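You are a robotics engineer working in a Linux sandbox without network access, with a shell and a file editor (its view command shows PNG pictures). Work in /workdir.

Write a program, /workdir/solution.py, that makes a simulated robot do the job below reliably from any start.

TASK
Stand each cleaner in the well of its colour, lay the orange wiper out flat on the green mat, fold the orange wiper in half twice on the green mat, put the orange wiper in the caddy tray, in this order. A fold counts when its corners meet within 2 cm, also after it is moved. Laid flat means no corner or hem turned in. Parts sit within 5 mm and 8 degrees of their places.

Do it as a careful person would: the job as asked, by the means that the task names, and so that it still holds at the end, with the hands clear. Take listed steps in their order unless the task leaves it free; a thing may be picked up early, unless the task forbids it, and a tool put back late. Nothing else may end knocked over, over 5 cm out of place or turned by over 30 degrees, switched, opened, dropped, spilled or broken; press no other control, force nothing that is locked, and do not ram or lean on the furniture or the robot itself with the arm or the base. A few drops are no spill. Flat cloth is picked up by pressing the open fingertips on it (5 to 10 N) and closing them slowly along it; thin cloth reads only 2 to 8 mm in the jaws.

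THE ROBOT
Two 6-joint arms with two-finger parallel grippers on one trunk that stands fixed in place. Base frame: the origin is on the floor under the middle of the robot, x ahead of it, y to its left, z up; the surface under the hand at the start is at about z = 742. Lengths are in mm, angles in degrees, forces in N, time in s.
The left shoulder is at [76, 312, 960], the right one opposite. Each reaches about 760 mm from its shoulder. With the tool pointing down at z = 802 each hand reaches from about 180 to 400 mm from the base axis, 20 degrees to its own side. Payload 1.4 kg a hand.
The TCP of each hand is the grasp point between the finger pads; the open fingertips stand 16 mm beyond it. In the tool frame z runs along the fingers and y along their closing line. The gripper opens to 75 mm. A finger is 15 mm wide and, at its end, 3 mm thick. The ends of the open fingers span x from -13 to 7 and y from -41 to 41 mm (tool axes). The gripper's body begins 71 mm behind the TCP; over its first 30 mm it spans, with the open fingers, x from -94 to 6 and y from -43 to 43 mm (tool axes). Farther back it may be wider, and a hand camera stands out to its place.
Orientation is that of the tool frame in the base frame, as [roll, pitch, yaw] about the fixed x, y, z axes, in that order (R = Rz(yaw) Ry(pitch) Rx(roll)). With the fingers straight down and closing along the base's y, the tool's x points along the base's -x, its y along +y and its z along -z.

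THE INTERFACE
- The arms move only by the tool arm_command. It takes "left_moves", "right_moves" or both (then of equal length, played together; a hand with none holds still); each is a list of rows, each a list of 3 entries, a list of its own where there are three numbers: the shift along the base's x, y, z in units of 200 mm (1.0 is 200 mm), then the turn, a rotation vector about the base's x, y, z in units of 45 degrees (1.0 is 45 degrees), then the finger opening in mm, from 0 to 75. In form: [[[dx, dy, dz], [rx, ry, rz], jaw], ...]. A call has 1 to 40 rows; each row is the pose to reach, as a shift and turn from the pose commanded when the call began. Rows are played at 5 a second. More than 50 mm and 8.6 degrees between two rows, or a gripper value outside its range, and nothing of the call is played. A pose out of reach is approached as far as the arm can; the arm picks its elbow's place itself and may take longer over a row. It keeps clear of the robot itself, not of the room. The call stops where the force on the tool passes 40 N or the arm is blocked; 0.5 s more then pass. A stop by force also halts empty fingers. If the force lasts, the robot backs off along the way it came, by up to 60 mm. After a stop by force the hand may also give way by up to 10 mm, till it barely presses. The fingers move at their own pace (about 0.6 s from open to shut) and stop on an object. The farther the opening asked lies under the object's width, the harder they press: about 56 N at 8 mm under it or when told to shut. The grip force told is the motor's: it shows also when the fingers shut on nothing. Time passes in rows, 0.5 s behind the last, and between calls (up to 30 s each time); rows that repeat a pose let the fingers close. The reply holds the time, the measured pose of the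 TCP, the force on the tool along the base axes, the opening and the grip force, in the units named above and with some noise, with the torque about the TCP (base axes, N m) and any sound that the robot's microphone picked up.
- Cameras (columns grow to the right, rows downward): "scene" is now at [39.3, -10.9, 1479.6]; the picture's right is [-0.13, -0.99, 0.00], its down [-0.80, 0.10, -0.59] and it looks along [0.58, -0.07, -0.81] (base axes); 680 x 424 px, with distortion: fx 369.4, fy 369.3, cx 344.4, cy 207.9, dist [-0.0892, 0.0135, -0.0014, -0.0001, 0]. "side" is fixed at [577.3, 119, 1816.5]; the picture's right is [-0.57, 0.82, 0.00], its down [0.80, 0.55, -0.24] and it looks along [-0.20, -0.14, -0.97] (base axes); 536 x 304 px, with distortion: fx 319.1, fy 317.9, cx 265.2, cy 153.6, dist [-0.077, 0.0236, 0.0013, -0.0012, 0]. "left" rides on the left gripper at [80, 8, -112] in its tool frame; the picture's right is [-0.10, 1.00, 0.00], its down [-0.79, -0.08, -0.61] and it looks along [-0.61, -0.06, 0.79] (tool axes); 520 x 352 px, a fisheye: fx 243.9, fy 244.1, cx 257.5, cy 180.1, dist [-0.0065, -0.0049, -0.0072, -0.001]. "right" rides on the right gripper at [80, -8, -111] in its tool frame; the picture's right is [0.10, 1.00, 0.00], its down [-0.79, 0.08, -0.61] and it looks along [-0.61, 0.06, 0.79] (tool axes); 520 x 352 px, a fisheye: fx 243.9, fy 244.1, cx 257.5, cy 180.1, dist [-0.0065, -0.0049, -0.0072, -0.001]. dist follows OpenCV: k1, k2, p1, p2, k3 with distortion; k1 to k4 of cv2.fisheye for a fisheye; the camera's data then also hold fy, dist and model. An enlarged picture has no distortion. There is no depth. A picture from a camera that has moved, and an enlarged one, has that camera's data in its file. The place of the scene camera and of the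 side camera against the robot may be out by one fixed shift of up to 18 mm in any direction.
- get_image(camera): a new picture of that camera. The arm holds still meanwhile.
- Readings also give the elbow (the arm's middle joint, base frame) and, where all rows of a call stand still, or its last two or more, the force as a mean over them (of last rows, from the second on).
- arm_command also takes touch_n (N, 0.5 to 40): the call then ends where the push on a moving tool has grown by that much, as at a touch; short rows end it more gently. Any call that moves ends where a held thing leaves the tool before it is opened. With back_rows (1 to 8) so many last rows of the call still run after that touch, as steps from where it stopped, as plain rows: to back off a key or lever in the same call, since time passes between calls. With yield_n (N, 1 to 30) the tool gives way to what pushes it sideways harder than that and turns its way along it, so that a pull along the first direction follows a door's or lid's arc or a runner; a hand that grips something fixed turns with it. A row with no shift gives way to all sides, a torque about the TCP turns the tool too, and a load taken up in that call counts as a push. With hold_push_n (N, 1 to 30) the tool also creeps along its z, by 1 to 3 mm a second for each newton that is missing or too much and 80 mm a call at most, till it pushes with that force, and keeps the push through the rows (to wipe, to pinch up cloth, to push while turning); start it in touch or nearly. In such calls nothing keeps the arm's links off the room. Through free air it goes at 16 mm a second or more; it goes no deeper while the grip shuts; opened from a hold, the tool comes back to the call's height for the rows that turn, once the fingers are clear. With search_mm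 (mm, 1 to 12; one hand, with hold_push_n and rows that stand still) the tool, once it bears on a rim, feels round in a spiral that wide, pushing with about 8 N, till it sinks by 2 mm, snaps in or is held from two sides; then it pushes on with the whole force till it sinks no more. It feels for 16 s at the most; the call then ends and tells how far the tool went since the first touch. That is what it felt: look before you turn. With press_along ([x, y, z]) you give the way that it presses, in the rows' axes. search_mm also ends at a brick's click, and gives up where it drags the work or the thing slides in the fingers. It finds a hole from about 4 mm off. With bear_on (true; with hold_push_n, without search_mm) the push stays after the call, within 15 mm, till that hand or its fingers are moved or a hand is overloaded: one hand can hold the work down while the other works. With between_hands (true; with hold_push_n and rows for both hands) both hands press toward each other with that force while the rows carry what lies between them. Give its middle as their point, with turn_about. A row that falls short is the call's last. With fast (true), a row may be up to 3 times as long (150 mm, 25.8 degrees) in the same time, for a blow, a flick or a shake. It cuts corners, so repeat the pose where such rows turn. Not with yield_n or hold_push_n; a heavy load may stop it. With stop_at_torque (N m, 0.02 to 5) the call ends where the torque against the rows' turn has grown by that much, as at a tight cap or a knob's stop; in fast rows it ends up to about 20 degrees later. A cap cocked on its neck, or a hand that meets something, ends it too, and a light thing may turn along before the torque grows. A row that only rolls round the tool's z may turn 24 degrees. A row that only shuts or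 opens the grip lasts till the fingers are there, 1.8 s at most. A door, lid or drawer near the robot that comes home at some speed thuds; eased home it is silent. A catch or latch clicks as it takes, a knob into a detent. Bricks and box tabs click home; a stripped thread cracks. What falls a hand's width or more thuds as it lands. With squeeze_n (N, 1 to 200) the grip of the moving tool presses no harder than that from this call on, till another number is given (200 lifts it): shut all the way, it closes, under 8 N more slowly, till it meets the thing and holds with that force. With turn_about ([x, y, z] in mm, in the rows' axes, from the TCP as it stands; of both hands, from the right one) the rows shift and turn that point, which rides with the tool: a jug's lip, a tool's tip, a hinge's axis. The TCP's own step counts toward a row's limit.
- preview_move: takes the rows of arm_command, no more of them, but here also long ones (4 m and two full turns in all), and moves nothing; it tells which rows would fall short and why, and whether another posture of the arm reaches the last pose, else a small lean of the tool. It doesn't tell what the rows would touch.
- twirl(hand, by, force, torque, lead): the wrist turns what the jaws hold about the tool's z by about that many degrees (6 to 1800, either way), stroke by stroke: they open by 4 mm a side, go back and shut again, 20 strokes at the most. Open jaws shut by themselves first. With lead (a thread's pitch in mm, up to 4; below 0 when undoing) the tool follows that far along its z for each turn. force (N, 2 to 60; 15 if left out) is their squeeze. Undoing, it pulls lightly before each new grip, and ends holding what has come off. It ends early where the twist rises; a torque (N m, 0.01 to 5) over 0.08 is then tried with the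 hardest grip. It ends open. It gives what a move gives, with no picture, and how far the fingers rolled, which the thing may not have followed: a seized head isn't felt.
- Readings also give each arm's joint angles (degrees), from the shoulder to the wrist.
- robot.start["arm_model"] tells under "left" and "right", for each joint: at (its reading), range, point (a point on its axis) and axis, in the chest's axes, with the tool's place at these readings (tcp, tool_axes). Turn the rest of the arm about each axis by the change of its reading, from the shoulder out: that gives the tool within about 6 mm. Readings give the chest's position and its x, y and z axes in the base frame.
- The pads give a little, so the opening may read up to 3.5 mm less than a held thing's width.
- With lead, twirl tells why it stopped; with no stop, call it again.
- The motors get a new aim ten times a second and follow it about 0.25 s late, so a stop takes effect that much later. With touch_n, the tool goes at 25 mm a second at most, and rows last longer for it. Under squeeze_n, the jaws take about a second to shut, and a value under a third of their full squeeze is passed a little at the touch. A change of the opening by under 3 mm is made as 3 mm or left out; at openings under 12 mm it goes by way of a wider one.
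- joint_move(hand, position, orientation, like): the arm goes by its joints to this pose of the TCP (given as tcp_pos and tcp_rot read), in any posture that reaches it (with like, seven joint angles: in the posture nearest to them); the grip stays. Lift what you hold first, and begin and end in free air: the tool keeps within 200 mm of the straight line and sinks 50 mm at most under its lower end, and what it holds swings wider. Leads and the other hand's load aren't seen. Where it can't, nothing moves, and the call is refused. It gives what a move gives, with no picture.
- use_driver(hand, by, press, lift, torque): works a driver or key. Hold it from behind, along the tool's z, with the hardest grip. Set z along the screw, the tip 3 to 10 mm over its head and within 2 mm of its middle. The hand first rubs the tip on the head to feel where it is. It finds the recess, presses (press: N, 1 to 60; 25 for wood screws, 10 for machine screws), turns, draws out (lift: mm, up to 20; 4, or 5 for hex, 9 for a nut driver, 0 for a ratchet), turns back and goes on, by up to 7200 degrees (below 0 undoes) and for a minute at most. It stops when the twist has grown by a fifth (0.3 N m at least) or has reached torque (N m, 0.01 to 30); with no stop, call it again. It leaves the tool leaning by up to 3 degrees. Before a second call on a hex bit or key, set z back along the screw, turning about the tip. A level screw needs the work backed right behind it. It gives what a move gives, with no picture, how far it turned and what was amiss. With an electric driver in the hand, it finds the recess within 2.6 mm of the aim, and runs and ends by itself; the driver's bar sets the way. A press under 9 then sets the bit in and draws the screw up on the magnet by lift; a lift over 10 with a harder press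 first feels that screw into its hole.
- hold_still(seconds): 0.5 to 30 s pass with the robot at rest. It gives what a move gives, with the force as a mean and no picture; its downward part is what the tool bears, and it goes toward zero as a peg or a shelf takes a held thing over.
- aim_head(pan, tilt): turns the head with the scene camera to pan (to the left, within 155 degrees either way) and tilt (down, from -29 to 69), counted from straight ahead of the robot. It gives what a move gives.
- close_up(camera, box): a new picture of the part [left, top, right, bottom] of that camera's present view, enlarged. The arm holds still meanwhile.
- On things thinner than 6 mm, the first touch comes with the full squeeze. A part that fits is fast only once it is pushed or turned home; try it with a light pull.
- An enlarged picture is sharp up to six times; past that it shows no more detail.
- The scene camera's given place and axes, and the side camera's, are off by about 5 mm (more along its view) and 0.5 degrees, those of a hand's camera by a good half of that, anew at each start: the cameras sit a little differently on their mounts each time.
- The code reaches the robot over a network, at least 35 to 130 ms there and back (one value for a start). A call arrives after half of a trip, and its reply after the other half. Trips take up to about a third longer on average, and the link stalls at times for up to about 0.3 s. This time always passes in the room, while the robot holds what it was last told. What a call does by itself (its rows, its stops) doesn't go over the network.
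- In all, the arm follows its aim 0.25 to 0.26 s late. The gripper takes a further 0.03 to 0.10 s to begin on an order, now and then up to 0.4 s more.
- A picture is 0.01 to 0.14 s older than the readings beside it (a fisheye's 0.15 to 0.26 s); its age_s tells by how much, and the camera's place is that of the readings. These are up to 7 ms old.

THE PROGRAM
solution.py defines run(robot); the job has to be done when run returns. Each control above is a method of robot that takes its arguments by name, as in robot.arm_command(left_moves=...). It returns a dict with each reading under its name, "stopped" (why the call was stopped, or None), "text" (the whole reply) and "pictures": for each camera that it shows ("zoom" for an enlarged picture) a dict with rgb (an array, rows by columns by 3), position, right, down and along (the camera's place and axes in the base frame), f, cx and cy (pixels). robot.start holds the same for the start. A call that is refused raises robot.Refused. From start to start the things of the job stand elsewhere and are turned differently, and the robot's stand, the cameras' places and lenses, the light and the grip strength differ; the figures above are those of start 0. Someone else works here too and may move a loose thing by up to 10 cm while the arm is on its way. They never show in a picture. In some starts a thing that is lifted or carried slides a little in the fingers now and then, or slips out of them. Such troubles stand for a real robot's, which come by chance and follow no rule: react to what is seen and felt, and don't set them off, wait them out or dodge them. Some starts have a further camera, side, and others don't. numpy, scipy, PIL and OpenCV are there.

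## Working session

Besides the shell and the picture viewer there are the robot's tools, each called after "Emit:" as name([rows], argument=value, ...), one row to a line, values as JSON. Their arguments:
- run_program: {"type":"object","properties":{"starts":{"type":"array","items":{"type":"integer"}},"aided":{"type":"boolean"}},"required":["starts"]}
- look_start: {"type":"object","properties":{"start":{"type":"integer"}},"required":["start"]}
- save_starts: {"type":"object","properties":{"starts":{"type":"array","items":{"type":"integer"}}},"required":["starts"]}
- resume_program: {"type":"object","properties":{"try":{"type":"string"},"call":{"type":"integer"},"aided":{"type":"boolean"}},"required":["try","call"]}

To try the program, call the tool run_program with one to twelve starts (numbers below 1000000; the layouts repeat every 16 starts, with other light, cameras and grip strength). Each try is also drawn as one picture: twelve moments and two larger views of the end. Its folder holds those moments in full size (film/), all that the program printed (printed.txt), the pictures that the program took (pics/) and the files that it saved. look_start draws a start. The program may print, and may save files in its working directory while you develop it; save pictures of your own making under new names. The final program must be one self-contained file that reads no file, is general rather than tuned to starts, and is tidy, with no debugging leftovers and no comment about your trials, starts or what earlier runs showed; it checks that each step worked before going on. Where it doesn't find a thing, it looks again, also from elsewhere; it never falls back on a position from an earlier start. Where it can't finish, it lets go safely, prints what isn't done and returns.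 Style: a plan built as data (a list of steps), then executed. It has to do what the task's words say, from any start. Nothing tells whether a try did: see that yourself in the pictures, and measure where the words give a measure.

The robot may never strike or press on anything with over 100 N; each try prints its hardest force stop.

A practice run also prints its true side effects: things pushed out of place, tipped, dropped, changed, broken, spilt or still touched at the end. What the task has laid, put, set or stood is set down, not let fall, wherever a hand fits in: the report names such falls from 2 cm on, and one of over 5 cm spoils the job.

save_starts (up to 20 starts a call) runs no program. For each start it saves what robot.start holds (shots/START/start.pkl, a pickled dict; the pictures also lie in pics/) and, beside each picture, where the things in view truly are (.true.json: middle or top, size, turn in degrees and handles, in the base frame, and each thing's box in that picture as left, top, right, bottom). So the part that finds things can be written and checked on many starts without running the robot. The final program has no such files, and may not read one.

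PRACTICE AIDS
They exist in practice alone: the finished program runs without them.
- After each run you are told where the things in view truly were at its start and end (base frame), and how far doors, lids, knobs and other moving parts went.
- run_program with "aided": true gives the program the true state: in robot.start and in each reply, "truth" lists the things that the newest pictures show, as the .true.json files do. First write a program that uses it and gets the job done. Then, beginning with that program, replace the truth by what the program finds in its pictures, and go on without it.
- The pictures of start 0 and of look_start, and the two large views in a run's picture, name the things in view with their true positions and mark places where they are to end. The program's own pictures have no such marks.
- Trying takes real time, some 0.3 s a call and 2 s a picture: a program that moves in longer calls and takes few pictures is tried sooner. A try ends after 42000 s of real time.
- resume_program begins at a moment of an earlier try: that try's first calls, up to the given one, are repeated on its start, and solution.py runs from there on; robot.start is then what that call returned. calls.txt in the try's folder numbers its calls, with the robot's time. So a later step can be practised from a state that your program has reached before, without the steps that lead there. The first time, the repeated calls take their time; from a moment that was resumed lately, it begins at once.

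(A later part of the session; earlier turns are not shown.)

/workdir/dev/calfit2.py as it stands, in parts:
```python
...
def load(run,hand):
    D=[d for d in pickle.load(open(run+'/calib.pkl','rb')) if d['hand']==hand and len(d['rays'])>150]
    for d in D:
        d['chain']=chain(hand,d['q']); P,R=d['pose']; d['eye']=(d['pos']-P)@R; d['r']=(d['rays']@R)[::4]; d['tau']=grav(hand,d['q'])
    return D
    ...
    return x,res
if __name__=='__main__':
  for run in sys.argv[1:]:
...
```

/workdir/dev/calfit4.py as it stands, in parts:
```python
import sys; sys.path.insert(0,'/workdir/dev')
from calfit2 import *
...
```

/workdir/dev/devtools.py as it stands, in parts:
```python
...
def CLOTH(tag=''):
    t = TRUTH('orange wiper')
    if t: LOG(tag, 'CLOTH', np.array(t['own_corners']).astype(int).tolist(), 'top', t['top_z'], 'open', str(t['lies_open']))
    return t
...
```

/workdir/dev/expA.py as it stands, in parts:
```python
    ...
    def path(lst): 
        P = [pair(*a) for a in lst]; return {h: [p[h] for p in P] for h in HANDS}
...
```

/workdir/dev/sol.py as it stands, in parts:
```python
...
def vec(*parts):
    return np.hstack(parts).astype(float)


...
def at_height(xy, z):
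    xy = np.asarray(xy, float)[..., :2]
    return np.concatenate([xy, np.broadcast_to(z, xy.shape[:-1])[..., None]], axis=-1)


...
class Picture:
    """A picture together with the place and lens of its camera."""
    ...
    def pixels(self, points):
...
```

Emit:
run_program(starts=[0,1,2,3,4,5,6,7,8,9,11,14], aided=true)

```text
start 0: the program ran to its end; ended at 194 s after 95 calls; force stops 0; side effects: none; picture: runs/008_start0/film.png
truly, at the start (base frame, mm): contact cleaner can middle [615.0, 213.0, 802.0], turned 18.0 degrees; alcohol bottle middle [652.0, 84.0, 790.0], turned 108.0 degrees; swab tube middle [548.0, 140.0, 785.0], turned -62.0 degrees; grease pen middle [538.0, 192.0, 795.0], turned -80.0 degrees; orange wiper middle [439.0, -210.0, 762.0], its own corners [[526.0, -153.0, 743.0], [497.0, -240.0, 743.0], [386.0, -220.0, 743.0], [422.0, -128.0, 752.0]], 26% lying open; green mat top [410.0, -145.0, 742.0], turned 90.0 degrees; caddy tray top [344.0, 180.0, 744.0], turned 90.0 degrees; blue lead middle [344.0, 483.0, 743.0]; black lead middle [344.0, 381.0, 743.0]; brown lead middle [344.0, 585.0, 743.0]; blue plug middle [472.0, 459.0, 746.0], turned -90.0 degrees; blue plug middle [472.0, 507.0, 746.0], turned -90.0 degrees; black plug middle [472.0, 405.0, 746.0], turned -90.0 degrees; brown plug middle [472.0, 561.0, 746.0], turned -90.0 degrees; black plug middle [472.0, 357.0, 746.0], turned -90.0 degrees; brown plug middle [472.0, 609.0, 746.0], turned -90.0 degrees
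truly, at the end (base frame, mm): contact cleaner can middle [615.0, 213.0, 802.0], turned 18.0 degrees; alcohol bottle middle [652.0, 84.0, 790.0], turned 108.0 degrees; swab tube middle [548.0, 140.0, 785.0], turned -62.0 degrees; grease pen middle [538.0, 192.0, 795.0], turned -80.0 degrees; orange wiper middle [517.0, -166.0, 746.0], its own corners [[562.0, 42.0, 743.0], [454.0, -215.0, 743.0], [484.0, -344.0, 755.0], [388.0, -127.0, 743.0]], 56% lying open; green mat top [410.0, -145.0, 742.0], turned 90.0 degrees; caddy tray top [344.0, 180.0, 744.0], turned 90.0 degrees; blue lead middle [344.0, 483.0, 743.0]; brown lead middle [344.0, 585.0, 743.0]; black lead middle [344.0, 381.0, 743.0]; blue work t-shirt middle [424.0, -666.0, 786.0], its own corners (two of the hem, then the upper outer ends) [[523.0, -709.0, 742.0], [490.0, -690.0, 741.0], [521.0, -626.0, 770.0], [520.0, -640.0, 744.0]], the middle of its top edge [365.0, -645.0, 819.0], 12% lying open; blue plug middle [472.0, 507.0, 746.0], turned -90.0 degrees; blue plug middle [472.0, 459.0, 746.0], turned -90.0 degrees; brown plug middle [472.0, 561.0, 746.0], turned -90.0 degrees; black plug middle [472.0, 405.0, 746.0], turned -90.0 degrees; brown plug middle [472.0, 609.0, 746.0], turned -90.0 degrees

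start 1: the program ran to its end; ended at 67 s after 45 calls; force stops 0; side effects: none; picture: runs/008_start1/film.png
truly, at the start (base frame, mm): contact cleaner can middle [619.0, -45.0, 802.0], turned 47.0 degrees; alcohol bottle middle [634.0, 82.0, 790.0], turned 151.0 degrees; swab tube middle [627.0, -135.0, 785.0], turned 178.0 degrees; grease pen middle [486.0, 128.0, 795.0], turned -60.0 degrees; orange wiper middle [339.0, -208.0, 759.0], its own corners [[448.0, -200.0, 746.0], [380.0, -253.0, 743.0], [254.0, -195.0, 745.0], [343.0, -118.0, 757.0]], 27% lying open; green mat top [360.0, -245.0, 742.0], turned 90.0 degrees; caddy tray top [294.0, 80.0, 744.0], turned 90.0 degrees; blue lead middle [294.0, 383.0, 743.0]; brown lead middle [294.0, 485.0, 743.0]; blue plug middle [422.0, 407.0, 746.0], turned -90.0 degrees; brown plug middle [422.0, 461.0, 746.0], turned -90.0 degrees; black lead middle [294.0, 281.0, 743.0]; blue plug middle [422.0, 359.0, 746.0], turned -90.0 degrees; brown plug middle [422.0, 509.0, 746.0], turned -90.0 degrees; black plug middle [422.0, 305.0, 746.0], turned -90.0 degrees; black plug middle [422.0, 257.0, 746.0], turned -90.0 degrees
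truly, at the end (base frame, mm): contact cleaner can middle [619.0, -45.0, 802.0], turned 47.0 degrees; alcohol bottle middle [634.0, 82.0, 790.0], turned 151.0 degrees; swab tube middle [627.0, -135.0, 785.0], turned 178.0 degrees; grease pen middle [486.0, 128.0, 795.0], turned -60.0 degrees; orange wiper middle [356.0, -436.0, 750.0], its own corners [[309.0, -259.0, 743.0], [349.0, -395.0, 747.0], [326.0, -536.0, 746.0], [450.0, -371.0, 752.0]], 43% lying open; green mat top [360.0, -245.0, 742.0], turned 90.0 degrees; caddy tray top [294.0, 80.0, 744.0], turned 90.0 degrees; brown lead middle [294.0, 485.0, 743.0]; blue lead middle [294.0, 383.0, 743.0]; brown plug middle [422.0, 509.0, 746.0], turned -90.0 degrees; brown plug middle [422.0, 461.0, 746.0], turned -90.0 degrees; blue plug middle [422.0, 407.0, 746.0], turned -90.0 degrees; blue plug middle [422.0, 359.0, 746.0], turned -90.0 degrees; black lead middle [294.0, 281.0, 743.0]; black plug middle [422.0, 305.0, 746.0], turned -90.0 degrees; black plug middle [422.0, 257.0, 746.0], turned -90.0 degrees
a move ended early: stopped in row 2 (right hand): the held thing left the tool; the commanded pose is now the measured one

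start 2: the program ran to its end; ended at 122 s after 72 calls; force stops 0; side effects: none; picture: runs/008_start2/film.png
truly, at the start (base frame, mm): contact cleaner can middle [621.0, 71.0, 802.0], turned 49.0 degrees; alcohol bottle middle [662.0, -186.0, 790.0], turned -121.0 degrees; swab tube middle [610.0, -21.0, 785.0], turned -82.0 degrees; grease pen middle [540.0, 108.0, 795.0], turned -113.0 degrees; orange wiper middle [430.0, -224.0, 759.0], its own corners [[546.0, -219.0, 745.0], [480.0, -278.0, 743.0], [341.0, -205.0, 744.0], [394.0, -110.0, 752.0]], 30% lying open; green mat top [410.0, -245.0, 742.0], turned 90.0 degrees; caddy tray top [344.0, 80.0, 744.0], turned 90.0 degrees; blue lead middle [344.0, 383.0, 743.0]; brown lead middle [344.0, 485.0, 743.0]; black lead middle [344.0, 281.0, 743.0]; blue plug middle [472.0, 407.0, 746.0], turned -90.0 degrees; brown plug middle [472.0, 461.0, 746.0], turned -90.0 degrees; blue plug middle [472.0, 359.0, 746.0], turned -90.0 degrees; brown plug middle [472.0, 509.0, 746.0], turned -90.0 degrees; black plug middle [472.0, 305.0, 746.0], turned -90.0 degrees; black plug middle [472.0, 257.0, 746.0], turned -90.0 degrees
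truly, at the end (base frame, mm): contact cleaner can middle [621.0, 71.0, 802.0], turned 49.0 degrees; alcohol bottle middle [662.0, -186.0, 790.0], turned -121.0 degrees; swab tube middle [610.0, -21.0, 785.0], turned -82.0 degrees; grease pen middle [540.0, 108.0, 795.0], turned -113.0 degrees; orange wiper middle [348.0, -412.0, 748.0], its own corners [[304.0, -350.0, 746.0], [373.0, -222.0, 744.0], [362.0, -345.0, 744.0], [343.0, -549.0, 758.0]], 46% lying open; green mat top [410.0, -245.0, 742.0], turned 90.0 degrees; caddy tray top [344.0, 80.0, 744.0], turned 90.0 degrees; brown lead middle [344.0, 485.0, 743.0]; blue lead middle [344.0, 383.0, 743.0]; brown plug middle [472.0, 509.0, 746.0], turned -90.0 degrees; brown plug middle [472.0, 461.0, 746.0], turned -90.0 degrees; blue plug middle [472.0, 407.0, 746.0], turned -90.0 degrees; blue plug middle [472.0, 359.0, 746.0], turned -90.0 degrees; black lead middle [344.0, 281.0, 743.0]; black plug middle [472.0, 305.0, 746.0], turned -90.0 degrees; cleaning caddy middle [375.0, 80.0, 759.0], turned -90.0 degrees
a move ended early: stopped in row 2 (right hand): the held thing left the tool; the commanded pose is now the measured one

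start 3: the program ran to its end; ended at 129 s after 69 calls; force stops 0; side effects: wiper is still touched; picture: runs/008_start3/film.png
truly, at the start (base frame, mm): contact cleaner can middle [503.0, 42.0, 802.0], turned 78.0 degrees; alcohol bottle middle [603.0, 73.0, 790.0], turned 135.0 degrees; swab tube middle [517.0, 159.0, 785.0], turned -176.0 degrees; grease pen middle [502.0, 112.0, 795.0], turned -76.0 degrees; orange wiper middle [415.0, -214.0, 759.0], its own corners [[509.0, -150.0, 743.0], [477.0, -241.0, 743.0], [357.0, -245.0, 743.0], [383.0, -133.0, 766.0]], 29% lying open; green mat top [360.0, -195.0, 742.0], turned 90.0 degrees; caddy tray top [294.0, 130.0, 744.0], turned 90.0 degrees; blue lead middle [294.0, 433.0, 743.0]; brown lead middle [294.0, 535.0, 743.0]; black lead middle [294.0, 331.0, 743.0]; blue plug middle [422.0, 457.0, 746.0], turned -90.0 degrees; blue plug middle [422.0, 409.0, 746.0], turned -90.0 degrees; brown plug middle [422.0, 511.0, 746.0], turned -90.0 degrees; black plug middle [422.0, 355.0, 746.0], turned -90.0 degrees; brown plug middle [422.0, 559.0, 746.0], turned -90.0 degrees; black plug middle [422.0, 307.0, 746.0], turned -90.0 degrees
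truly, at the end (base frame, mm): contact cleaner can middle [503.0, 42.0, 802.0], turned 78.0 degrees; alcohol bottle middle [603.0, 73.0, 790.0], turned 135.0 degrees; swab tube middle [517.0, 159.0, 785.0], turned -176.0 degrees; grease pen middle [502.0, 112.0, 795.0], turned -76.0 degrees; orange wiper middle [312.0, -155.0, 747.0], its own corners [[319.0, 13.0, 741.0], [389.0, -97.0, 743.0], [288.0, -347.0, 743.0], [420.0, -225.0, 753.0]], 53% lying open; green mat top [360.0, -195.0, 742.0], turned 90.0 degrees; caddy tray top [294.0, 130.0, 744.0], turned 90.0 degrees; cleaning caddy middle [325.0, 130.0, 759.0], turned -90.0 degrees; black plug middle [422.0, 307.0, 746.0], turned -90.0 degrees; black lead middle [294.0, 331.0, 743.0]; black plug middle [422.0, 355.0, 746.0], turned -90.0 degrees; blue plug middle [422.0, 409.0, 746.0], turned -90.0 degrees; blue lead middle [294.0, 433.0, 743.0]
a move ended early: stopped in row 2 (left hand): the held thing left the tool; the commanded pose is now the measured one

start 4: the program ran to its end; ended at 87 s after 51 calls; force stops 0; side effects: none; picture: runs/008_start4/film.png
truly, at the start (base frame, mm): contact cleaner can middle [597.0, 49.0, 802.0], turned 171.0 degrees; alcohol bottle middle [563.0, 124.0, 790.0], turned -55.0 degrees; swab tube middle [652.0, 206.0, 785.0], turned 133.0 degrees; grease pen middle [546.0, 229.0, 795.0], turned -71.0 degrees; orange wiper middle [374.0, -259.0, 764.0], its own corners [[440.0, -171.0, 743.0], [433.0, -275.0, 743.0], [349.0, -303.0, 743.0], [384.0, -199.0, 774.0]], 25% lying open; green mat top [360.0, -195.0, 742.0], turned 90.0 degrees; caddy tray top [294.0, 130.0, 744.0], turned 90.0 degrees; blue lead middle [294.0, 433.0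, 743.0]; brown lead middle [294.0, 535.0, 743.0]; black lead middle [294.0, 331.0, 743.0]; blue plug middle [422.0, 457.0, 746.0], turned -90.0 degrees; blue plug middle [422.0, 409.0, 746.0], turned -90.0 degrees; brown plug middle [422.0, 511.0, 746.0], turned -90.0 degrees; black plug middle [422.0, 355.0, 746.0], turned -90.0 degrees; brown plug middle [422.0, 559.0, 746.0], turned -90.0 degrees; black plug middle [422.0, 307.0, 746.0], turned -90.0 degrees
truly, at the end (base frame, mm): contact cleaner can middle [597.0, 49.0, 802.0], turned 171.0 degrees; alcohol bottle middle [563.0, 124.0, 790.0], turned -55.0 degrees; swab tube middle [652.0, 206.0, 785.0], turned 133.0 degrees; grease pen middle [546.0, 229.0, 795.0], turned -71.0 degrees; orange wiper middle [347.0, -222.0, 751.0], its own corners [[346.0, -1.0, 745.0], [334.0, -219.0, 743.0], [285.0, -414.0, 748.0], [377.0, -254.0, 743.0]], 42% lying open; green mat top [360.0, -195.0, 742.0], turned 90.0 degrees; caddy tray top [294.0, 130.0, 744.0], turned 90.0 degrees; brown lead middle [294.0, 535.0, 743.0]; blue lead middle [294.0, 433.0, 743.0]; brown plug middle [422.0, 511.0, 746.0], turned -90.0 degrees; blue plug middle [422.0, 457.0, 746.0], turned -90.0 degrees; brown plug middle [422.0, 559.0, 746.0], turned -90.0 degrees; blue plug middle [422.0, 409.0, 746.0], turned -90.0 degrees; black lead middle [294.0, 331.0, 743.0]; black plug middle [422.0, 355.0, 746.0], turned -90.0 degrees; blue work t-shirt middle [374.0, -716.0, 786.0], its own corners (two of the hem, then the upper outer ends) [[472.0, -759.0, 742.0], [440.0, -740.0, 741.0], [470.0, -676.0, 770.0], [470.0, -691.0, 744.0]], the middle of its top edge [315.0, -695.0, 819.0], 12% lying open
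arm_command was refused: row 11 steps farther than a row can; nothing moved

start 5: the program ran to its end; ended at 152 s after 76 calls; force stops 0; side effects: none; picture: runs/008_start5/film.png
truly, at the start (base frame, mm): contact cleaner can middle [640.0, 18.0, 802.0], turned 154.0 degrees; alcohol bottle middle [683.0, 240.0, 790.0], turned -113.0 degrees; swab tube middle [545.0, 165.0, 785.0], turned 22.0 degrees; grease pen middle [657.0, 171.0, 795.0], turned -68.0 degrees; orange wiper middle [361.0, -152.0, 758.0], its own corners [[442.0, -71.0, 743.0], [426.0, -159.0, 743.0], [303.0, -197.0, 743.0], [318.0, -79.0, 757.0]], 27% lying open; green mat top [410.0, -145.0, 742.0], turned 90.0 degrees; caddy tray top [344.0, 180.0, 744.0], turned 90.0 degrees; blue lead middle [344.0, 483.0, 743.0]; black lead middle [344.0, 381.0, 743.0]; brown lead middle [344.0, 585.0, 743.0]; blue plug middle [472.0, 459.0, 746.0], turned -90.0 degrees; blue plug middle [472.0, 507.0, 746.0], turned -90.0 degrees; black plug middle [472.0, 405.0, 746.0], turned -90.0 degrees; brown plug middle [472.0, 561.0, 746.0], turned -90.0 degrees; black plug middle [472.0, 357.0, 746.0], turned -90.0 degrees; brown plug middle [472.0, 609.0, 746.0], turned -90.0 degrees
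truly, at the end (base frame, mm): contact cleaner can middle [640.0, 18.0, 802.0], turned 154.0 degrees; alcohol bottle middle [683.0, 240.0, 790.0], turned -113.0 degrees; swab tube middle [545.0, 165.0, 785.0], turned 22.0 degrees; grease pen middle [657.0, 171.0, 795.0], turned -68.0 degrees; orange wiper middle [391.0, -156.0, 751.0], its own corners [[255.0, -186.0, 745.0], [349.0, 42.0, 743.0], [352.0, -189.0, 743.0], [440.0, -337.0, 743.0]], 57% lying open; green mat top [410.0, -145.0, 742.0], turned 90.0 degrees; caddy tray top [344.0, 180.0, 744.0], turned 90.0 degrees; blue lead middle [344.0, 483.0, 743.0]; brown lead middle [344.0, 585.0, 743.0]; black lead middle [344.0, 381.0, 743.0]; blue plug middle [472.0, 507.0, 746.0], turned -90.0 degrees; blue plug middle [472.0, 459.0, 746.0], turned -90.0 degrees; blue work t-shirt middle [424.0, -666.0, 786.0], its own corners (two of the hem, then the upper outer ends) [[523.0, -709.0, 742.0], [490.0, -690.0, 741.0], [521.0, -626.0, 770.0], [520.0, -640.0, 744.0]], the middle of its top edge [365.0, -645.0, 819.0], 12% lying open; brown plug middle [472.0, 561.0, 746.0], turned -90.0 degrees; black plug middle [472.0, 405.0, 746.0], turned -90.0 degrees; brown plug middle [472.0, 609.0, 746.0], turned -90.0 degrees
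no grip s2

start 6: the program ran to its end; ended at 138 s after 75 calls; force stops 0; side effects: none; picture: runs/008_start6/film.png
truly, at the start (base frame, mm): contact cleaner can middle [587.0, 210.0, 802.0], turned 2.0 degrees; alcohol bottle middle [613.0, 108.0, 790.0], turned 24.0 degrees; swab tube middle [500.0, 161.0, 785.0], turned -124.0 degrees; grease pen middle [533.0, 257.0, 795.0], turned -84.0 degrees; orange wiper middle [363.0, -131.0, 758.0], its own corners [[467.0, -79.0, 747.0], [429.0, -154.0, 743.0], [305.0, -154.0, 743.0], [248.0, -85.0, 743.0]], 30% lying open; green mat top [360.0, -145.0, 742.0], turned 90.0 degrees; caddy tray top [294.0, 180.0, 744.0], turned 90.0 degrees; blue lead middle [294.0, 483.0, 743.0]; black lead middle [294.0, 381.0, 743.0]; brown lead middle [294.0, 585.0, 743.0]; blue plug middle [422.0, 459.0, 746.0], turned -90.0 degrees; blue plug middle [422.0, 507.0, 746.0], turned -90.0 degrees; black plug middle [422.0, 405.0, 746.0], turned -90.0 degrees; brown plug middle [422.0, 561.0, 746.0], turned -90.0 degrees; black plug middle [422.0, 357.0, 746.0], turned -90.0 degrees; brown plug middle [422.0, 609.0, 746.0], turned -90.0 degrees
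truly, at the end (base frame, mm): contact cleaner can middle [587.0, 210.0, 802.0], turned 2.0 degrees; alcohol bottle middle [613.0, 108.0, 790.0], turned 24.0 degrees; swab tube middle [500.0, 161.0, 785.0], turned -124.0 degrees; grease pen middle [533.0, 257.0, 795.0], turned -84.0 degrees; orange wiper middle [282.0, -103.0, 754.0], its own corners [[374.0, -110.0, 751.0], [254.0, 68.0, 741.0], [416.0, -79.0, 744.0], [222.0, -252.0, 750.0]], 38% lying open; green mat top [360.0, -145.0, 742.0], turned 90.0 degrees; caddy tray top [294.0, 180.0, 744.0], turned 90.0 degrees; cleaning caddy middle [325.0, 180.0, 759.0], turned -90.0 degrees; black lead middle [294.0, 381.0, 743.0]; black plug middle [422.0, 357.0, 746.0], turned -90.0 degrees; black plug middle [422.0, 405.0, 746.0], turned -90.0 degrees; blue plug middle [422.0, 459.0, 746.0], turned -90.0 degrees; blue lead middle [294.0, 483.0, 743.0]
a move ended early: the left hand fell short

start 7: the program ran to its end; ended at 86 s after 49 calls; force stops 0; side effects: none; picture: runs/008_start7/film.png
truly, at the start (base frame, mm): contact cleaner can middle [645.0, 67.0, 802.0], turned -102.0 degrees; alcohol bottle middle [666.0, 193.0, 790.0], turned 33.0 degrees; swab tube middle [633.0, 260.0, 785.0], turned -95.0 degrees; grease pen middle [547.0, 226.0, 795.0], turned -104.0 degrees; orange wiper middle [417.0, -176.0, 760.0], its own corners [[520.0, -158.0, 743.0], [464.0, -223.0, 743.0], [378.0, -210.0, 743.0], [403.0, -65.0, 752.0]], 25% lying open; green mat top [410.0, -145.0, 742.0], turned 90.0 degrees; caddy tray top [344.0, 180.0, 744.0], turned 90.0 degrees; blue lead middle [344.0, 483.0, 743.0]; black lead middle [344.0, 381.0, 743.0]; brown lead middle [344.0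, 585.0, 743.0]; blue plug middle [472.0, 459.0, 746.0], turned -90.0 degrees; blue plug middle [472.0, 507.0, 746.0], turned -90.0 degrees; black plug middle [472.0, 405.0, 746.0], turned -90.0 degrees; brown plug middle [472.0, 561.0, 746.0], turned -90.0 degrees; black plug middle [472.0, 357.0, 746.0], turned -90.0 degrees; brown plug middle [472.0, 609.0, 746.0], turned -90.0 degrees
truly, at the end (base frame, mm): contact cleaner can middle [645.0, 67.0, 802.0], turned -102.0 degrees; alcohol bottle middle [666.0, 193.0, 790.0], turned 33.0 degrees; swab tube middle [633.0, 260.0, 785.0], turned -95.0 degrees; grease pen middle [547.0, 226.0, 795.0], turned -104.0 degrees; orange wiper middle [349.0, -151.0, 755.0], its own corners [[363.0, -160.0, 743.0], [355.0, 38.0, 743.0], [376.0, -152.0, 743.0], [329.0, -304.0, 763.0]], 41% lying open; green mat top [410.0, -145.0, 742.0], turned 90.0 degrees; caddy tray top [344.0, 180.0, 744.0], turned 90.0 degrees; cleaning caddy middle [375.0, 180.0, 759.0], turned -90.0 degrees; blue lead middle [344.0, 483.0, 743.0]; brown lead middle [344.0, 585.0, 743.0]; black lead middle [344.0, 381.0, 743.0]; blue plug middle [472.0, 507.0, 746.0], turned -90.0 degrees; blue plug middle [472.0, 459.0, 746.0], turned -90.0 degrees; brown plug middle [472.0, 561.0, 746.0], turned -90.0 degrees; black plug middle [472.0, 405.0, 746.0], turned -90.0 degrees; brown plug middle [472.0, 609.0, 746.0], turned -90.0 degrees
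arm_command was refused: row 15 steps farther than a row can; nothing moved

start 8: the program ran to its end; ended at 180 s after 84 calls; force stops 0; side effects: none; picture: runs/008_start8/film.png
truly, at the start (base frame, mm): contact cleaner can middle [688.0, 130.0, 802.0], turned 134.0 degrees; alcohol bottle middle [607.0, 212.0, 790.0], turned -26.0 degrees; swab tube middle [502.0, 162.0, 785.0], turned -116.0 degrees; grease pen middle [617.0, 310.0, 795.0], turned -88.0 degrees; orange wiper middle [334.0, -63.0, 764.0], its own corners [[382.0, 26.0, 750.0], [389.0, -71.0, 743.0], [308.0, -124.0, 743.0], [319.0, 15.0, 789.0]], 21% lying open; green mat top [360.0, -95.0, 742.0], turned 90.0 degrees; caddy tray top [294.0, 230.0, 744.0], turned 90.0 degrees; cleaning caddy middle [325.0, 230.0, 759.0], turned -90.0 degrees; black plug middle [422.0, 407.0, 746.0], turned -90.0 degrees; black lead middle [294.0, 431.0, 743.0]; black plug middle [422.0, 455.0, 746.0], turned -90.0 degrees; blue plug middle [422.0, 509.0, 746.0], turned -90.0 degrees; blue lead middle [294.0, 533.0, 743.0]; blue plug middle [422.0, 557.0, 746.0], turned -90.0 degrees; brown plug middle [422.0, 611.0, 746.0], turned -90.0 degrees; brown lead middle [294.0, 635.0, 743.0]
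truly, at the end (base frame, mm): contact cleaner can middle [688.0, 130.0, 802.0], turned 134.0 degrees; alcohol bottle middle [607.0, 212.0, 790.0], turned -26.0 degrees; swab tube middle [502.0, 162.0, 785.0], turned -116.0 degrees; grease pen middle [617.0, 310.0, 795.0], turned -88.0 degrees; orange wiper middle [312.0, -95.0, 748.0], its own corners [[337.0, -151.0, 743.0], [233.0, 88.0, 743.0], [441.0, -40.0, 743.0], [332.0, -281.0, 743.0]], 59% lying open; green mat top [360.0, -95.0, 742.0], turned 90.0 degrees; caddy tray top [294.0, 230.0, 744.0], turned 90.0 degrees; cleaning caddy middle [325.0, 230.0, 759.0], turned -90.0 degrees; black lead middle [294.0, 431.0, 743.0]; black plug middle [422.0, 407.0, 746.0], turned -90.0 degrees
a move ended early: the left hand fell short

start 9: the program ran to its end; ended at 92 s after 63 calls; force stops 0; side effects: none; picture: runs/008_start9/film.png
truly, at the start (base frame, mm): contact cleaner can middle [624.0, 85.0, 802.0], turned 12.0 degrees; alcohol bottle middle [555.0, 56.0, 790.0], turned 8.0 degrees; swab tube middle [574.0, 169.0, 785.0], turned -34.0 degrees; grease pen middle [667.0, 160.0, 795.0], turned -120.0 degrees; orange wiper middle [423.0, -177.0, 762.0], its own corners [[484.0, -103.0, 751.0], [480.0, -197.0, 743.0], [365.0, -209.0, 743.0], [421.0, -99.0, 752.0]], 22% lying open; green mat top [410.0, -195.0, 742.0], turned 90.0 degrees; caddy tray top [344.0, 130.0, 744.0], turned 90.0 degrees; blue lead middle [344.0, 433.0, 743.0]; brown lead middle [344.0, 535.0, 743.0]; black lead middle [344.0, 331.0, 743.0]; blue plug middle [472.0, 457.0, 746.0], turned -90.0 degrees; blue plug middle [472.0, 409.0, 746.0], turned -90.0 degrees; brown plug middle [472.0,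 511.0, 746.0], turned -90.0 degrees; black plug middle [472.0, 355.0, 746.0], turned -90.0 degrees; brown plug middle [472.0, 559.0, 746.0], turned -90.0 degrees; black plug middle [472.0, 307.0, 746.0], turned -90.0 degrees
truly, at the end (base frame, mm): contact cleaner can middle [624.0, 85.0, 802.0], turned 12.0 degrees; alcohol bottle middle [555.0, 56.0, 790.0], turned 8.0 degrees; swab tube middle [574.0, 169.0, 785.0], turned -34.0 degrees; grease pen middle [667.0, 160.0, 795.0], turned -120.0 degrees; orange wiper middle [392.0, -377.0, 749.0], its own corners [[402.0, -201.0, 743.0], [437.0, -304.0, 743.0], [319.0, -542.0, 741.0], [332.0, -316.0, 752.0]], 38% lying open; green mat top [410.0, -195.0, 742.0], turned 90.0 degrees; caddy tray top [344.0, 130.0, 744.0], turned 90.0 degrees; brown lead middle [344.0, 535.0, 743.0]; blue lead middle [344.0, 433.0, 743.0]; black lead middle [344.0, 331.0, 743.0]; brown plug middle [472.0, 511.0, 746.0], turned -90.0 degrees; blue plug middle [472.0, 457.0, 746.0], turned -90.0 degrees; brown plug middle [472.0, 559.0, 746.0], turned -90.0 degrees; blue plug middle [472.0, 409.0, 746.0], turned -90.0 degrees; black plug middle [472.0, 355.0, 746.0], turned -90.0 degrees; black plug middle [472.0, 307.0, 746.0], turned -90.0 degrees
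a move ended early: stopped in row 2 (right hand): the held thing left the tool; the commanded pose is now the measured one

start 11: the program ran to its end; ended at 109 s after 66 calls; force stops 0; side effects: none; picture: runs/008_start11/film.png
truly, at the start (base frame, mm): contact cleaner can middle [611.0, 264.0, 802.0], turned -97.0 degrees; alcohol bottle middle [505.0, 226.0, 790.0], turned -3.0 degrees; swab tube middle [613.0, 140.0, 785.0], turned 56.0 degrees; grease pen middle [596.0, 347.0, 795.0], turned -112.0 degrees; orange wiper middle [417.0, -51.0, 760.0], its own corners [[508.0, -3.0, 756.0], [471.0, -87.0, 743.0], [354.0, -55.0, 743.0], [382.0, 34.0, 744.0]], 23% lying open; green mat top [360.0, -45.0, 742.0], turned 90.0 degrees; caddy tray top [294.0, 280.0, 744.0], turned 90.0 degrees; black lead middle [294.0, 481.0, 743.0]; blue lead middle [294.0, 583.0, 743.0]; brown lead middle [294.0, 685.0, 743.0]; black plug middle [422.0, 505.0, 746.0], turned -90.0 degrees; blue plug middle [422.0, 559.0, 746.0], turned -90.0 degrees; black plug middle [422.0, 457.0, 746.0], turned -90.0 degrees; blue plug middle [422.0, 607.0, 746.0], turned -90.0 degrees; brown plug middle [422.0, 661.0, 746.0], turned -90.0 degrees; cleaning caddy middle [325.0, 280.0, 759.0], turned -90.0 degrees
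truly, at the end (base frame, mm): contact cleaner can middle [611.0, 264.0, 802.0], turned -97.0 degrees; alcohol bottle middle [505.0, 226.0, 790.0], turned -3.0 degrees; swab tube middle [613.0, 140.0, 785.0], turned 56.0 degrees; grease pen middle [596.0, 347.0, 795.0], turned -112.0 degrees; orange wiper middle [367.0, -246.0, 749.0], its own corners [[355.0, -62.0, 743.0], [344.0, -210.0, 743.0], [319.0, -420.0, 741.0], [338.0, -182.0, 745.0]], 43% lying open; green mat top [360.0, -45.0, 742.0], turned 90.0 degrees; caddy tray top [294.0, 280.0, 744.0], turned 90.0 degrees; blue work t-shirt middle [374.0, -566.0, 786.0], its own corners (two of the hem, then the upper outer ends) [[472.0, -609.0, 742.0], [440.0, -590.0, 741.0], [470.0, -526.0, 770.0], [470.0, -541.0, 744.0]], the middle of its top edge [315.0, -545.0, 819.0], 12% lying open; black lead middle [294.0, 481.0, 743.0]; blue lead middle [294.0, 583.0, 743.0]; black plug middle [422.0, 505.0, 746.0], turned -90.0 degrees; black plug middle [422.0, 457.0, 746.0], turned -90.0 degrees; blue plug middle [422.0, 559.0, 746.0], turned -90.0 degrees; blue plug middle [422.0, 607.0, 746.0], turned -90.0 degrees; brown lead middle [294.0, 685.0, 743.0]; brown plug middle [422.0, 661.0, 746.0], turned -90.0 degrees
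no grip s1

start 14: the program ran to its end; ended at 121 s after 65 calls; force stops 0; side effects: none; picture: runs/008_start14/film.png
truly, at the start (base frame, mm): contact cleaner can middle [682.0, 131.0, 802.0], turned 47.0 degrees; alcohol bottle middle [740.0, 215.0, 790.0], turned 22.0 degrees; swab tube middle [551.0, 196.0, 785.0], turned 41.0 degrees; grease pen middle [540.0, 322.0, 795.0], turned -89.0 degrees; orange wiper middle [376.0, -100.0, 767.0], its own corners [[460.0, -80.0, 743.0], [405.0, -141.0, 743.0], [326.0, -117.0, 778.0], [401.0, -23.0, 752.0]], 18% lying open; green mat top [410.0, -95.0, 742.0], turned 90.0 degrees; caddy tray top [344.0, 230.0, 744.0], turned 90.0 degrees; cleaning caddy middle [375.0, 230.0, 759.0], turned -90.0 degrees; black lead middle [344.0, 431.0, 743.0]; black plug middle [472.0, 407.0, 746.0], turned -90.0 degrees; black plug middle [472.0, 455.0, 746.0], turned -90.0 degrees; blue plug middle [472.0, 509.0, 746.0], turned -90.0 degrees; blue lead middle [344.0, 533.0, 743.0]; blue plug middle [472.0, 557.0, 746.0], turned -90.0 degrees
truly, at the end (base frame, mm): contact cleaner can middle [682.0, 131.0, 802.0], turned 47.0 degrees; alcohol bottle middle [740.0, 215.0, 790.0], turned 22.0 degrees; swab tube middle [551.0, 196.0, 785.0], turned 41.0 degrees; grease pen middle [540.0, 322.0, 795.0], turned -89.0 degrees; orange wiper middle [317.0, -111.0, 747.0], its own corners [[268.0, 76.0, 769.0], [479.0, -37.0, 751.0], [385.0, -298.0, 744.0], [327.0, -179.0, 752.0]], 71% lying open; green mat top [410.0, -95.0, 742.0], turned 90.0 degrees; caddy tray top [344.0, 230.0, 744.0], turned 90.0 degrees; cleaning caddy middle [375.0, 230.0, 759.0], turned -90.0 degrees; black plug middle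 [472.0, 407.0, 746.0], turned -90.0 degrees; black plug middle [472.0, 455.0, 746.0], turned -90.0 degrees
a move ended early: the left hand fell short
```

```bash
cd /workdir; for s in 0 1 11; do echo == $s; cut -c1-150 runs/008_start$s/dev.log | sed 's/right/R/; s/left/L/'; done
```

```text
== 0
[3 t4] mat [ 402.7 -145.3] -0.5 [ -0.   -0.  -16.8] [410.0, -145.0, 742.0]
[16 t22] L 6 errors [-0.8 -0.7 -1.   0.2 -0.5 -2.  -2.2  0.1  1.6 -0.2  0.9 -1.  -0.8  0.  -4.3 -0.2 -0.7] 0.7
[29 t39] R 6 errors [  0.1  -0.9  -0.6  -0.2  -2.1   0.2 -13.3   5.2  -5.5   0.2  -0.5  -0.1  -0.4   0.   -3.7  -2.    5.6] 0.6
[30 t39] heap corners [[519, -153, 743], [490, -240, 743], [379, -220, 743], [415, -128, 752]] top 802.0 open 0.26 area 0.22
[33 t44] down [ 362.4 -246.1] R tip [ 362.7 -245.7  745.4] az 30.1 lean 0.4 F [-2.7, -1.4, 5.6] w 33.8 0.1
[34 t46]   stop: stopped in row 7 (R hand): the held thing L the tool; the commanded pose is now the measured one
[34 t46] shut R tip [ 361.1 -245.5  746. ] az 29.9 lean 0.1 F [1.5, 0.2, 3.1] w 12.2 1.4
[35 t48] up R tip [ 360.  -245.4  768.8] az 29.9 lean 0.0 F [0.6, 0.3, -1.8] w 1.8 56.0
[40 t59] s1 corners [[397, -155, 743], [444, -237, 743], [287, -480, 741], [378, -290, 743]] top 775.0 open 0.43 area 0.42
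[43 t64] down [ 397.2 -177.5] R tip [ 397.4 -176.6  746.3] az 90.2 lean 0.1 F [-1.7, -0.8, 1.4] w 33.8 0.1
[44 t68] shut R tip [ 398.5 -178.8  745.2] az 90.4 lean -0.5 F [1.8, 2.3, 7.5] w 2.2 44.1
[45 t68] up R tip [ 396.2 -178.8  765.3] az 90.5 lean -0.4 F [1.9, 0.4, -2.1] w 2.2 44.8
[50 t83] s2 corners [[340, 52, 749], [411, -235, 748], [351, -248, 754], [387, -239, 745]] top 786.0 open 0.37 area 0.32
[50 t83] fan 342.1 P 305.0 15.2
[55 t90] down [343.5  24.7] L tip [343.1  26.6 746. ] az -85.0 lean -0.1 F [-0.8, 0.6, 1.9] w 33.8 0.0
[55 t90] down [ 343.  -251.3] R tip [ 344.7 -251.2  748.1] az 90.2 lean -0.3 F [-1.5, 0.2, 8.8] w 33.8 0.2
[56 t93] shut L tip [340.1  26.8 745.7] az -84.7 lean -0.4 F [-0.4, -2.5, 7.1] w 2.2 54.7
[56 t93] shut R tip [ 345.9 -253.   749. ] az 89.9 lean -1.0 F [1.2, 0.4, 8.4] w 4.3 56.0
[57 t94] up L tip [341.1  25.7 765.2] az -84.8 lean 0.1 F [-0.1, -0.5, -1.8] w 2.2 55.0
[57 t94] up R tip [ 344.2 -253.3  770.8] az 89.9 lean -0.6 F [-0.4, 0.5, -1.7] w 4.3 56.0
[60 t102] stretch 30.7 gap 297.2
[60 t102]  L tip [ 451.3    8.3 1055.2] az -76.4 lean 20.2 F [-3.3, 2.0, -2.5] w 2.2 54.6
[60 t102]  R tip [ 446.8 -288.8 1048.9] az 79.1 lean 6.6 F [2.5, 2.6, 2.4] w 4.0 55.7
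[66 t113] s3 corners [[266, 21, 752], [329, -251, 761], [292, -282, 752], [310, -252, 761]] top 786.0 open 0.22 area 0.19
[66 t113] CB 292.9
[69 t118] down [266.2  -3.1] L tip [265.6  -3.4 748.8] az -54.8 lean -0.1 F [-0.1, -0.9, 9.9] w 33.8 0.3
[69 t118] down [ 317.6 -260.4] R tip [ 317.4 -261.7  747.2] az 80.2 lean -0.1 F [0.2, 1.2, 8.3] w 33.8 0.1
[70 t123] shut L tip [261.3  -6.5 749.2] az -54.7 lean 0.0 F [0.4, -3.4, 6.7] w 1.8 42.7
[70 t123] shut R tip [ 313.6 -260.7  747.1] az 79.7 lean -0.2 F [-1.4, 1.7, 11.4] w 3.2 56.1
[71 t124] up L tip [266.8  -3.8 768.9] az -54.7 lean 0.1 F [-0.2, -0.7, -1.8] w 1.8 42.5
[71 t124] up R tip [ 313.6 -260.7  767.6] az 79.7 lean 0.1 F [1.0, 0.6, -2.0] w 3.2 55.5
[74 t132] stretch 32.2 gap 280.6
[74 t132]  L tip [ 420.7  -22.4 1070.1] az -75.3 lean 23.9 F [-3.1, 1.5, -3.6] w 1.8 42.3
[74 t132]  R tip [ 418.6 -303.  1066.8] az 78.6 lean 6.0 F [2.3, 1.9, 0.8] w 3.2 56.4
[80 t154] s4 corners [[266, 19, 746], [235, -267, 743], [266, -309, 752], [258, -247, 761]] top 784.0 open 0.33 area 0.3
[80 t154] far 313.2
[83 t159] down [281.3  -6.7] L tip [280.5  -6.1 748.1] az -65.1 lean -0.2 F [-1.2, 2.7, 8.3] w 33.8 0.0
[83 t159] down [ 315.5 -282.7] R tip [ 314.6 -282.6  746.7] az 65.2 lean -0.1 F [-0.7, 0.1, 8.8] w 34.2 0.1
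[84 t168] shut L tip [275.6  -7.6 748.3] az -64.4 lean -0.6 F [-1.4, -0.7, 7.5] w 2.2 56.3
[84 t168] shut R tip [ 315.6 -284.4  745.5] az 65.3 lean -0.4 F [-0.7, 0.1, 7.5] w 2.2 55.6
[85 t169] up L tip [280.4  -8.  767.8] az -64.5 lean -0.2 F [0.1, -0.4, -2.5] w 2.2 55.8
[85 t169] up R tip [ 315.4 -283.6  767.6] az 65.4 lean -0.5 F [0.1, -1.1, -1.8] w 2.2 56.1
[88 t177] stretch 57.1 gap 327.2
[88 t177]  L tip [ 402.9   -9.7 1065.6] az -75.8 lean 21.7 F [-1.8, 1.4, -2.7] w 2.2 55.7
[88 t177]  R tip [ 396.8 -336.9 1059.8] az 78.9 lean 5.3 F [1.7, 1.4, 0.6] w 2.2 55.8
[89 t182] stretch 10.8 gap 334.9
[89 t182]  L tip [ 404.3  -12.9 1066.4] az -75.7 lean 22.4 F [-1.4, 0.5, -2.5] w 2.2 56.3
[89 t182]  R tip [ 396.8 -347.7 1059.7] az 78.9 lean 5.9 F [1.8, 2.7, 1.3] w 2.2 56.2
[95 t194] s5 corners [[555, 42, 743], [447, -215, 743], [477, -344, 755], [381, -127, 743]] top 762.0 open 0.56 area 0.52
== 1
[3 t4] mat [ 365.5 -240.8] 0.2 [-0.  -0.  -6.1] [360.0, -245.0, 742.0]
[16 t22] L 6 errors [ 0.5  0.2 -0.2  0.7 -1.3  1.2  9.5 -1.5  0.5  0.1 -0.7 -0.2 -0.1 -0.   4.5  6.6 -5.3] 0.5
[21 t29]   text: R hand out of reach, approached as far as the arm can: row 7 (row 7: the arm would meet the robot's body; short by 4.0 mm and 1.0
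[29 t38] R 6 errors [ 0.9 -0.1  0.6  0.1  0.2 -5.9  9.7 -3.9  3.   0.1 -0.7 -0.2 -0.5  0.   0.1 -0.2  3.1] 0.7
[30 t38] heap corners [[454, -196, 746], [386, -249, 743], [260, -191, 745], [349, -114, 757]] top 794.0 open 0.27 area 0.25
[33 t43] down [ 282.9 -237.2] R tip [ 282.4 -238.4  748.5] az 30.0 lean -0.2 F [0.4, 0.9, 20.7] w 33.8 0.0
[34 t47] shut R tip [ 283.3 -240.6  749.1] az 30.6 lean -0.2 F [0.4, -1.3, 8.9] w 1.8 58.5
[35 t48] up R tip [ 283.2 -238.8  771.3] az 30.7 lean 0.1 F [1.5, 0.1, -1.5] w 1.8 58.4
[40 t59] s1 corners [[315, -255, 743], [356, -393, 747], [333, -534, 746], [456, -367, 752]] top 770.0 open 0.43 area 0.39
[43 t63] down [ 315.8 -276.2] R tip [ 315.4 -276.4  747. ] az 4.9 lean -0.2 F [-0.6, 1.0, 12.2] w 34.4 0.1
[44 t66] shut R tip [ 315.3 -277.4  747.6] az 4.9 lean -0.3 F [3.1, -0.5, 7.7] w 0.0 45.1
[45 t67]   stop: stopped in row 2 (R hand): the held thing L the tool; the commanded pose is now the measured one
[45 t67] TROUBLE a move ended early: stopped in row 2 (R hand): the held thing L the tool; the commanded pose is now the measured one
[45 t67] end L tip [310.  485.7 943.3] az 1.1 lean -0.1 F [2.3, 1.2, 0.6] w 0.0 42.6
[45 t67] end R tip [ 315.6 -276.9  769.7] az 5.0 lean 0.0 F [0.2, -0.4, -2.1] w 0.0 44.8
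== 11
[3 t4] mat [358.2 -45.1] 0.0 [-0.  -0.  -4.8] [360.0, -45.0, 742.0]
[16 t21] L 6 errors [ 0.1 -0.3  0.4 -0.2  0.3 -4.5  1.5 -8.3 -1.7  0.1 -0.5 -0.2 -0.2 -0.   0.4  2.7 -4. ] 0.5
[29 t38] R 6 errors [-0.  -0.8 -0.4  0.7  0.4 -6.1  0.8 -1.7 -0.9  0.1 -0.   0.1 -0.1 -0.  -2.3  1.  -0.6] 0.4
[30 t38] heap corners [[506, -3, 756], [469, -87, 743], [352, -55, 743], [380, 34, 744]] top 792.0 open 0.23 area 0.21
[33 t44] down [382.5 -90.6] R tip [385.2 -88.8 747.2] az 30.0 lean 0.9 F [-0.6, -1.6, 11.1] w 33.8 0.1
[34 t52] shut R tip [383.8 -89.  747. ] az 30.1 lean 0.3 F [0.9, 2.0, 9.2] w 7.8 11.7
[35 t53] up R tip [381.5 -91.7 767.4] az 30.0 lean -0.4 F [0.1, 1.0, -1.9] w 1.9 49.8
[40 t65] s1 corners [[355, -62, 743], [342, -210, 743], [318, -420, 741], [336, -184, 745]] top 771.0 open 0.42 area 0.39
[43 t70] down [355.4 -84.3] R tip [356.3 -84.5 746.1] az -0.1 lean -0.1 F [-2.7, -1.9, 4.7] w 34.0 0.2
[44 t73] shut R tip [354.7 -84.2 746.2] az 0.2 lean -0.2 F [1.5, 1.2, 6.9] w 0.0 38.6
[45 t74] up R tip [355.5 -84.7 765.2] az 0.2 lean -0.1 F [0.7, 0.8, -2.4] w 0.0 38.3
[45 t74] MISS
[49 t80] s1 corners [[354, -66, 743], [342, -210, 743], [318, -420, 741], [336, -184, 745]] top 771.0 open 0.42 area 0.4
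[52 t85] down [355.5 -94.8] R tip [355.8 -94.9 746.5] az -0.2 lean 0.1 F [2.5, 1.1, 5.0] w 34.0 0.0
[53 t88] shut R tip [355.4 -92.1 745.8] az -0.5 lean -0.4 F [-2.0, -0.1, 8.2] w 0.0 30.6
[54 t89] up R tip [354.5 -93.2 764.8] az -0.4 lean -0.5 F [-0.5, 0.6, -1.5] w 0.0 31.5
[54 t89] MISS
[58 t95] s1 corners [[353, -62, 743], [342, -210, 743], [317, -420, 741], [336, -182, 745]] top 772.0 open 0.42 area 0.4
[61 t100] down [353.8 -96.5] R tip [354.3 -96.5 746.3] az 5.0 lean 0.0 F [0.4, -0.5, 6.9] w 34.0 0.0
[62 t103] shut R tip [352.7 -93.9 745.9] az 4.7 lean -0.5 F [-1.3, -0.6, 6.8] w 0.0 36.9
[63 t104] up R tip [352.9 -95.9 764.7] az 4.6 lean -0.3 F [-1.4, -0.4, -0.7] w 0.0 36.3
[63 t104] MISS
[66 t109] TROUBLE no grip s1
[66 t109] end L tip [301.6 486.7 942.6] az -5.4 lean -1.2 F [2.1, 1.8, 1.0] w 0.0 38.6
[66 t109] end R tip [ 302.  -492.   944.6] az -0.2 lean 0.1 F [0.5, 0.1, -1.4] w 30.0 0.1
```

```bash
cd /workdir && cat > dev/strip.py <<'EOF'
"""top-down strips of the outline pictures: strip.py run starts..."""
import sys,glob,pickle; sys.path.insert(0,'/workdir/dev')
from sol import *
from PIL import Image
def loadshot(f):
    d=pickle.load(open(f,'rb')); p=Picture.__new__(Picture); p.__dict__.update(d['pic']); p.rgb=cv2.imdecode(d['png'],1); return p,d
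def topdown(f,scale=.42,ext=(-230,250,-350,260)):
    p,d=loadshot(f); mat=d['extra']['mat']
    xs=np.arange(ext[1],ext[0],-1/scale); ys=np.arange(ext[3],ext[2],-1/scale); G=np.stack(np.meshgrid(xs,ys,indexing='ij'),-1)+mat
    px=p.pixels(at_height(G,745.)).astype('f4'); im=cv2.remap(cv2.GaussianBlur(p.rgb,(0,0),.4/scale*.6),px[...,0],px[...,1],cv2.INTER_LINEAR)
    to=lambda q:(int(round((ext[3]-(q[1]-mat[1]))*scale)),int(round((ext[1]-(q[0]-mat[0]))*scale)))
    t=d['truth'].get('orange wiper')
    if t:
        off=mat-d['truth']['green mat']['top'][:2]
        for i,c in enumerate(t['own_corners']): cv2.circle(im,to(vec(c[:2])+off),3,[(255,0,0),(0,0,255),(120,0,0),(0,200,255)][i],-1)
    for q in d['extra'].get('spots',[]): cv2.drawMarker(im,to(q),(0,0,0),cv2.MARKER_TILTED_CROSS,6,1)
    cv2.putText(im,f.split('/')[1].split('start')[1]+' '+f.split('/')[-1][:-4],(2,12),0,.4,(0,0,0),1)
    return im,to,d
if __name__=='__main__':
    run=sys.argv[1]; cols=int(sys.argv[2]); rows=[]
    for s in sys.argv[3:] or sorted((x.split('start')[1] for x in glob.glob(f'runs/{run}_start*')),key=int):
        fs=[f for f in sorted(glob.glob(f'runs/{run}_start{s}/my/*.pkl')) if (pickle.load(open(f,'rb'))['extra'] or {}).get('mat') is not None]
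        rows+=[topdown(f)[0] for f in fs]
    rows+=[rows[0]*0]*(-len(rows)%cols)
    Image.fromarray(np.vstack([np.hstack(rows[i:i+cols]) for i in range(0,len(rows),cols)])).save('v/m.png')
EOF
python3 dev/strip.py 008 7
```

```text
(no output)
```

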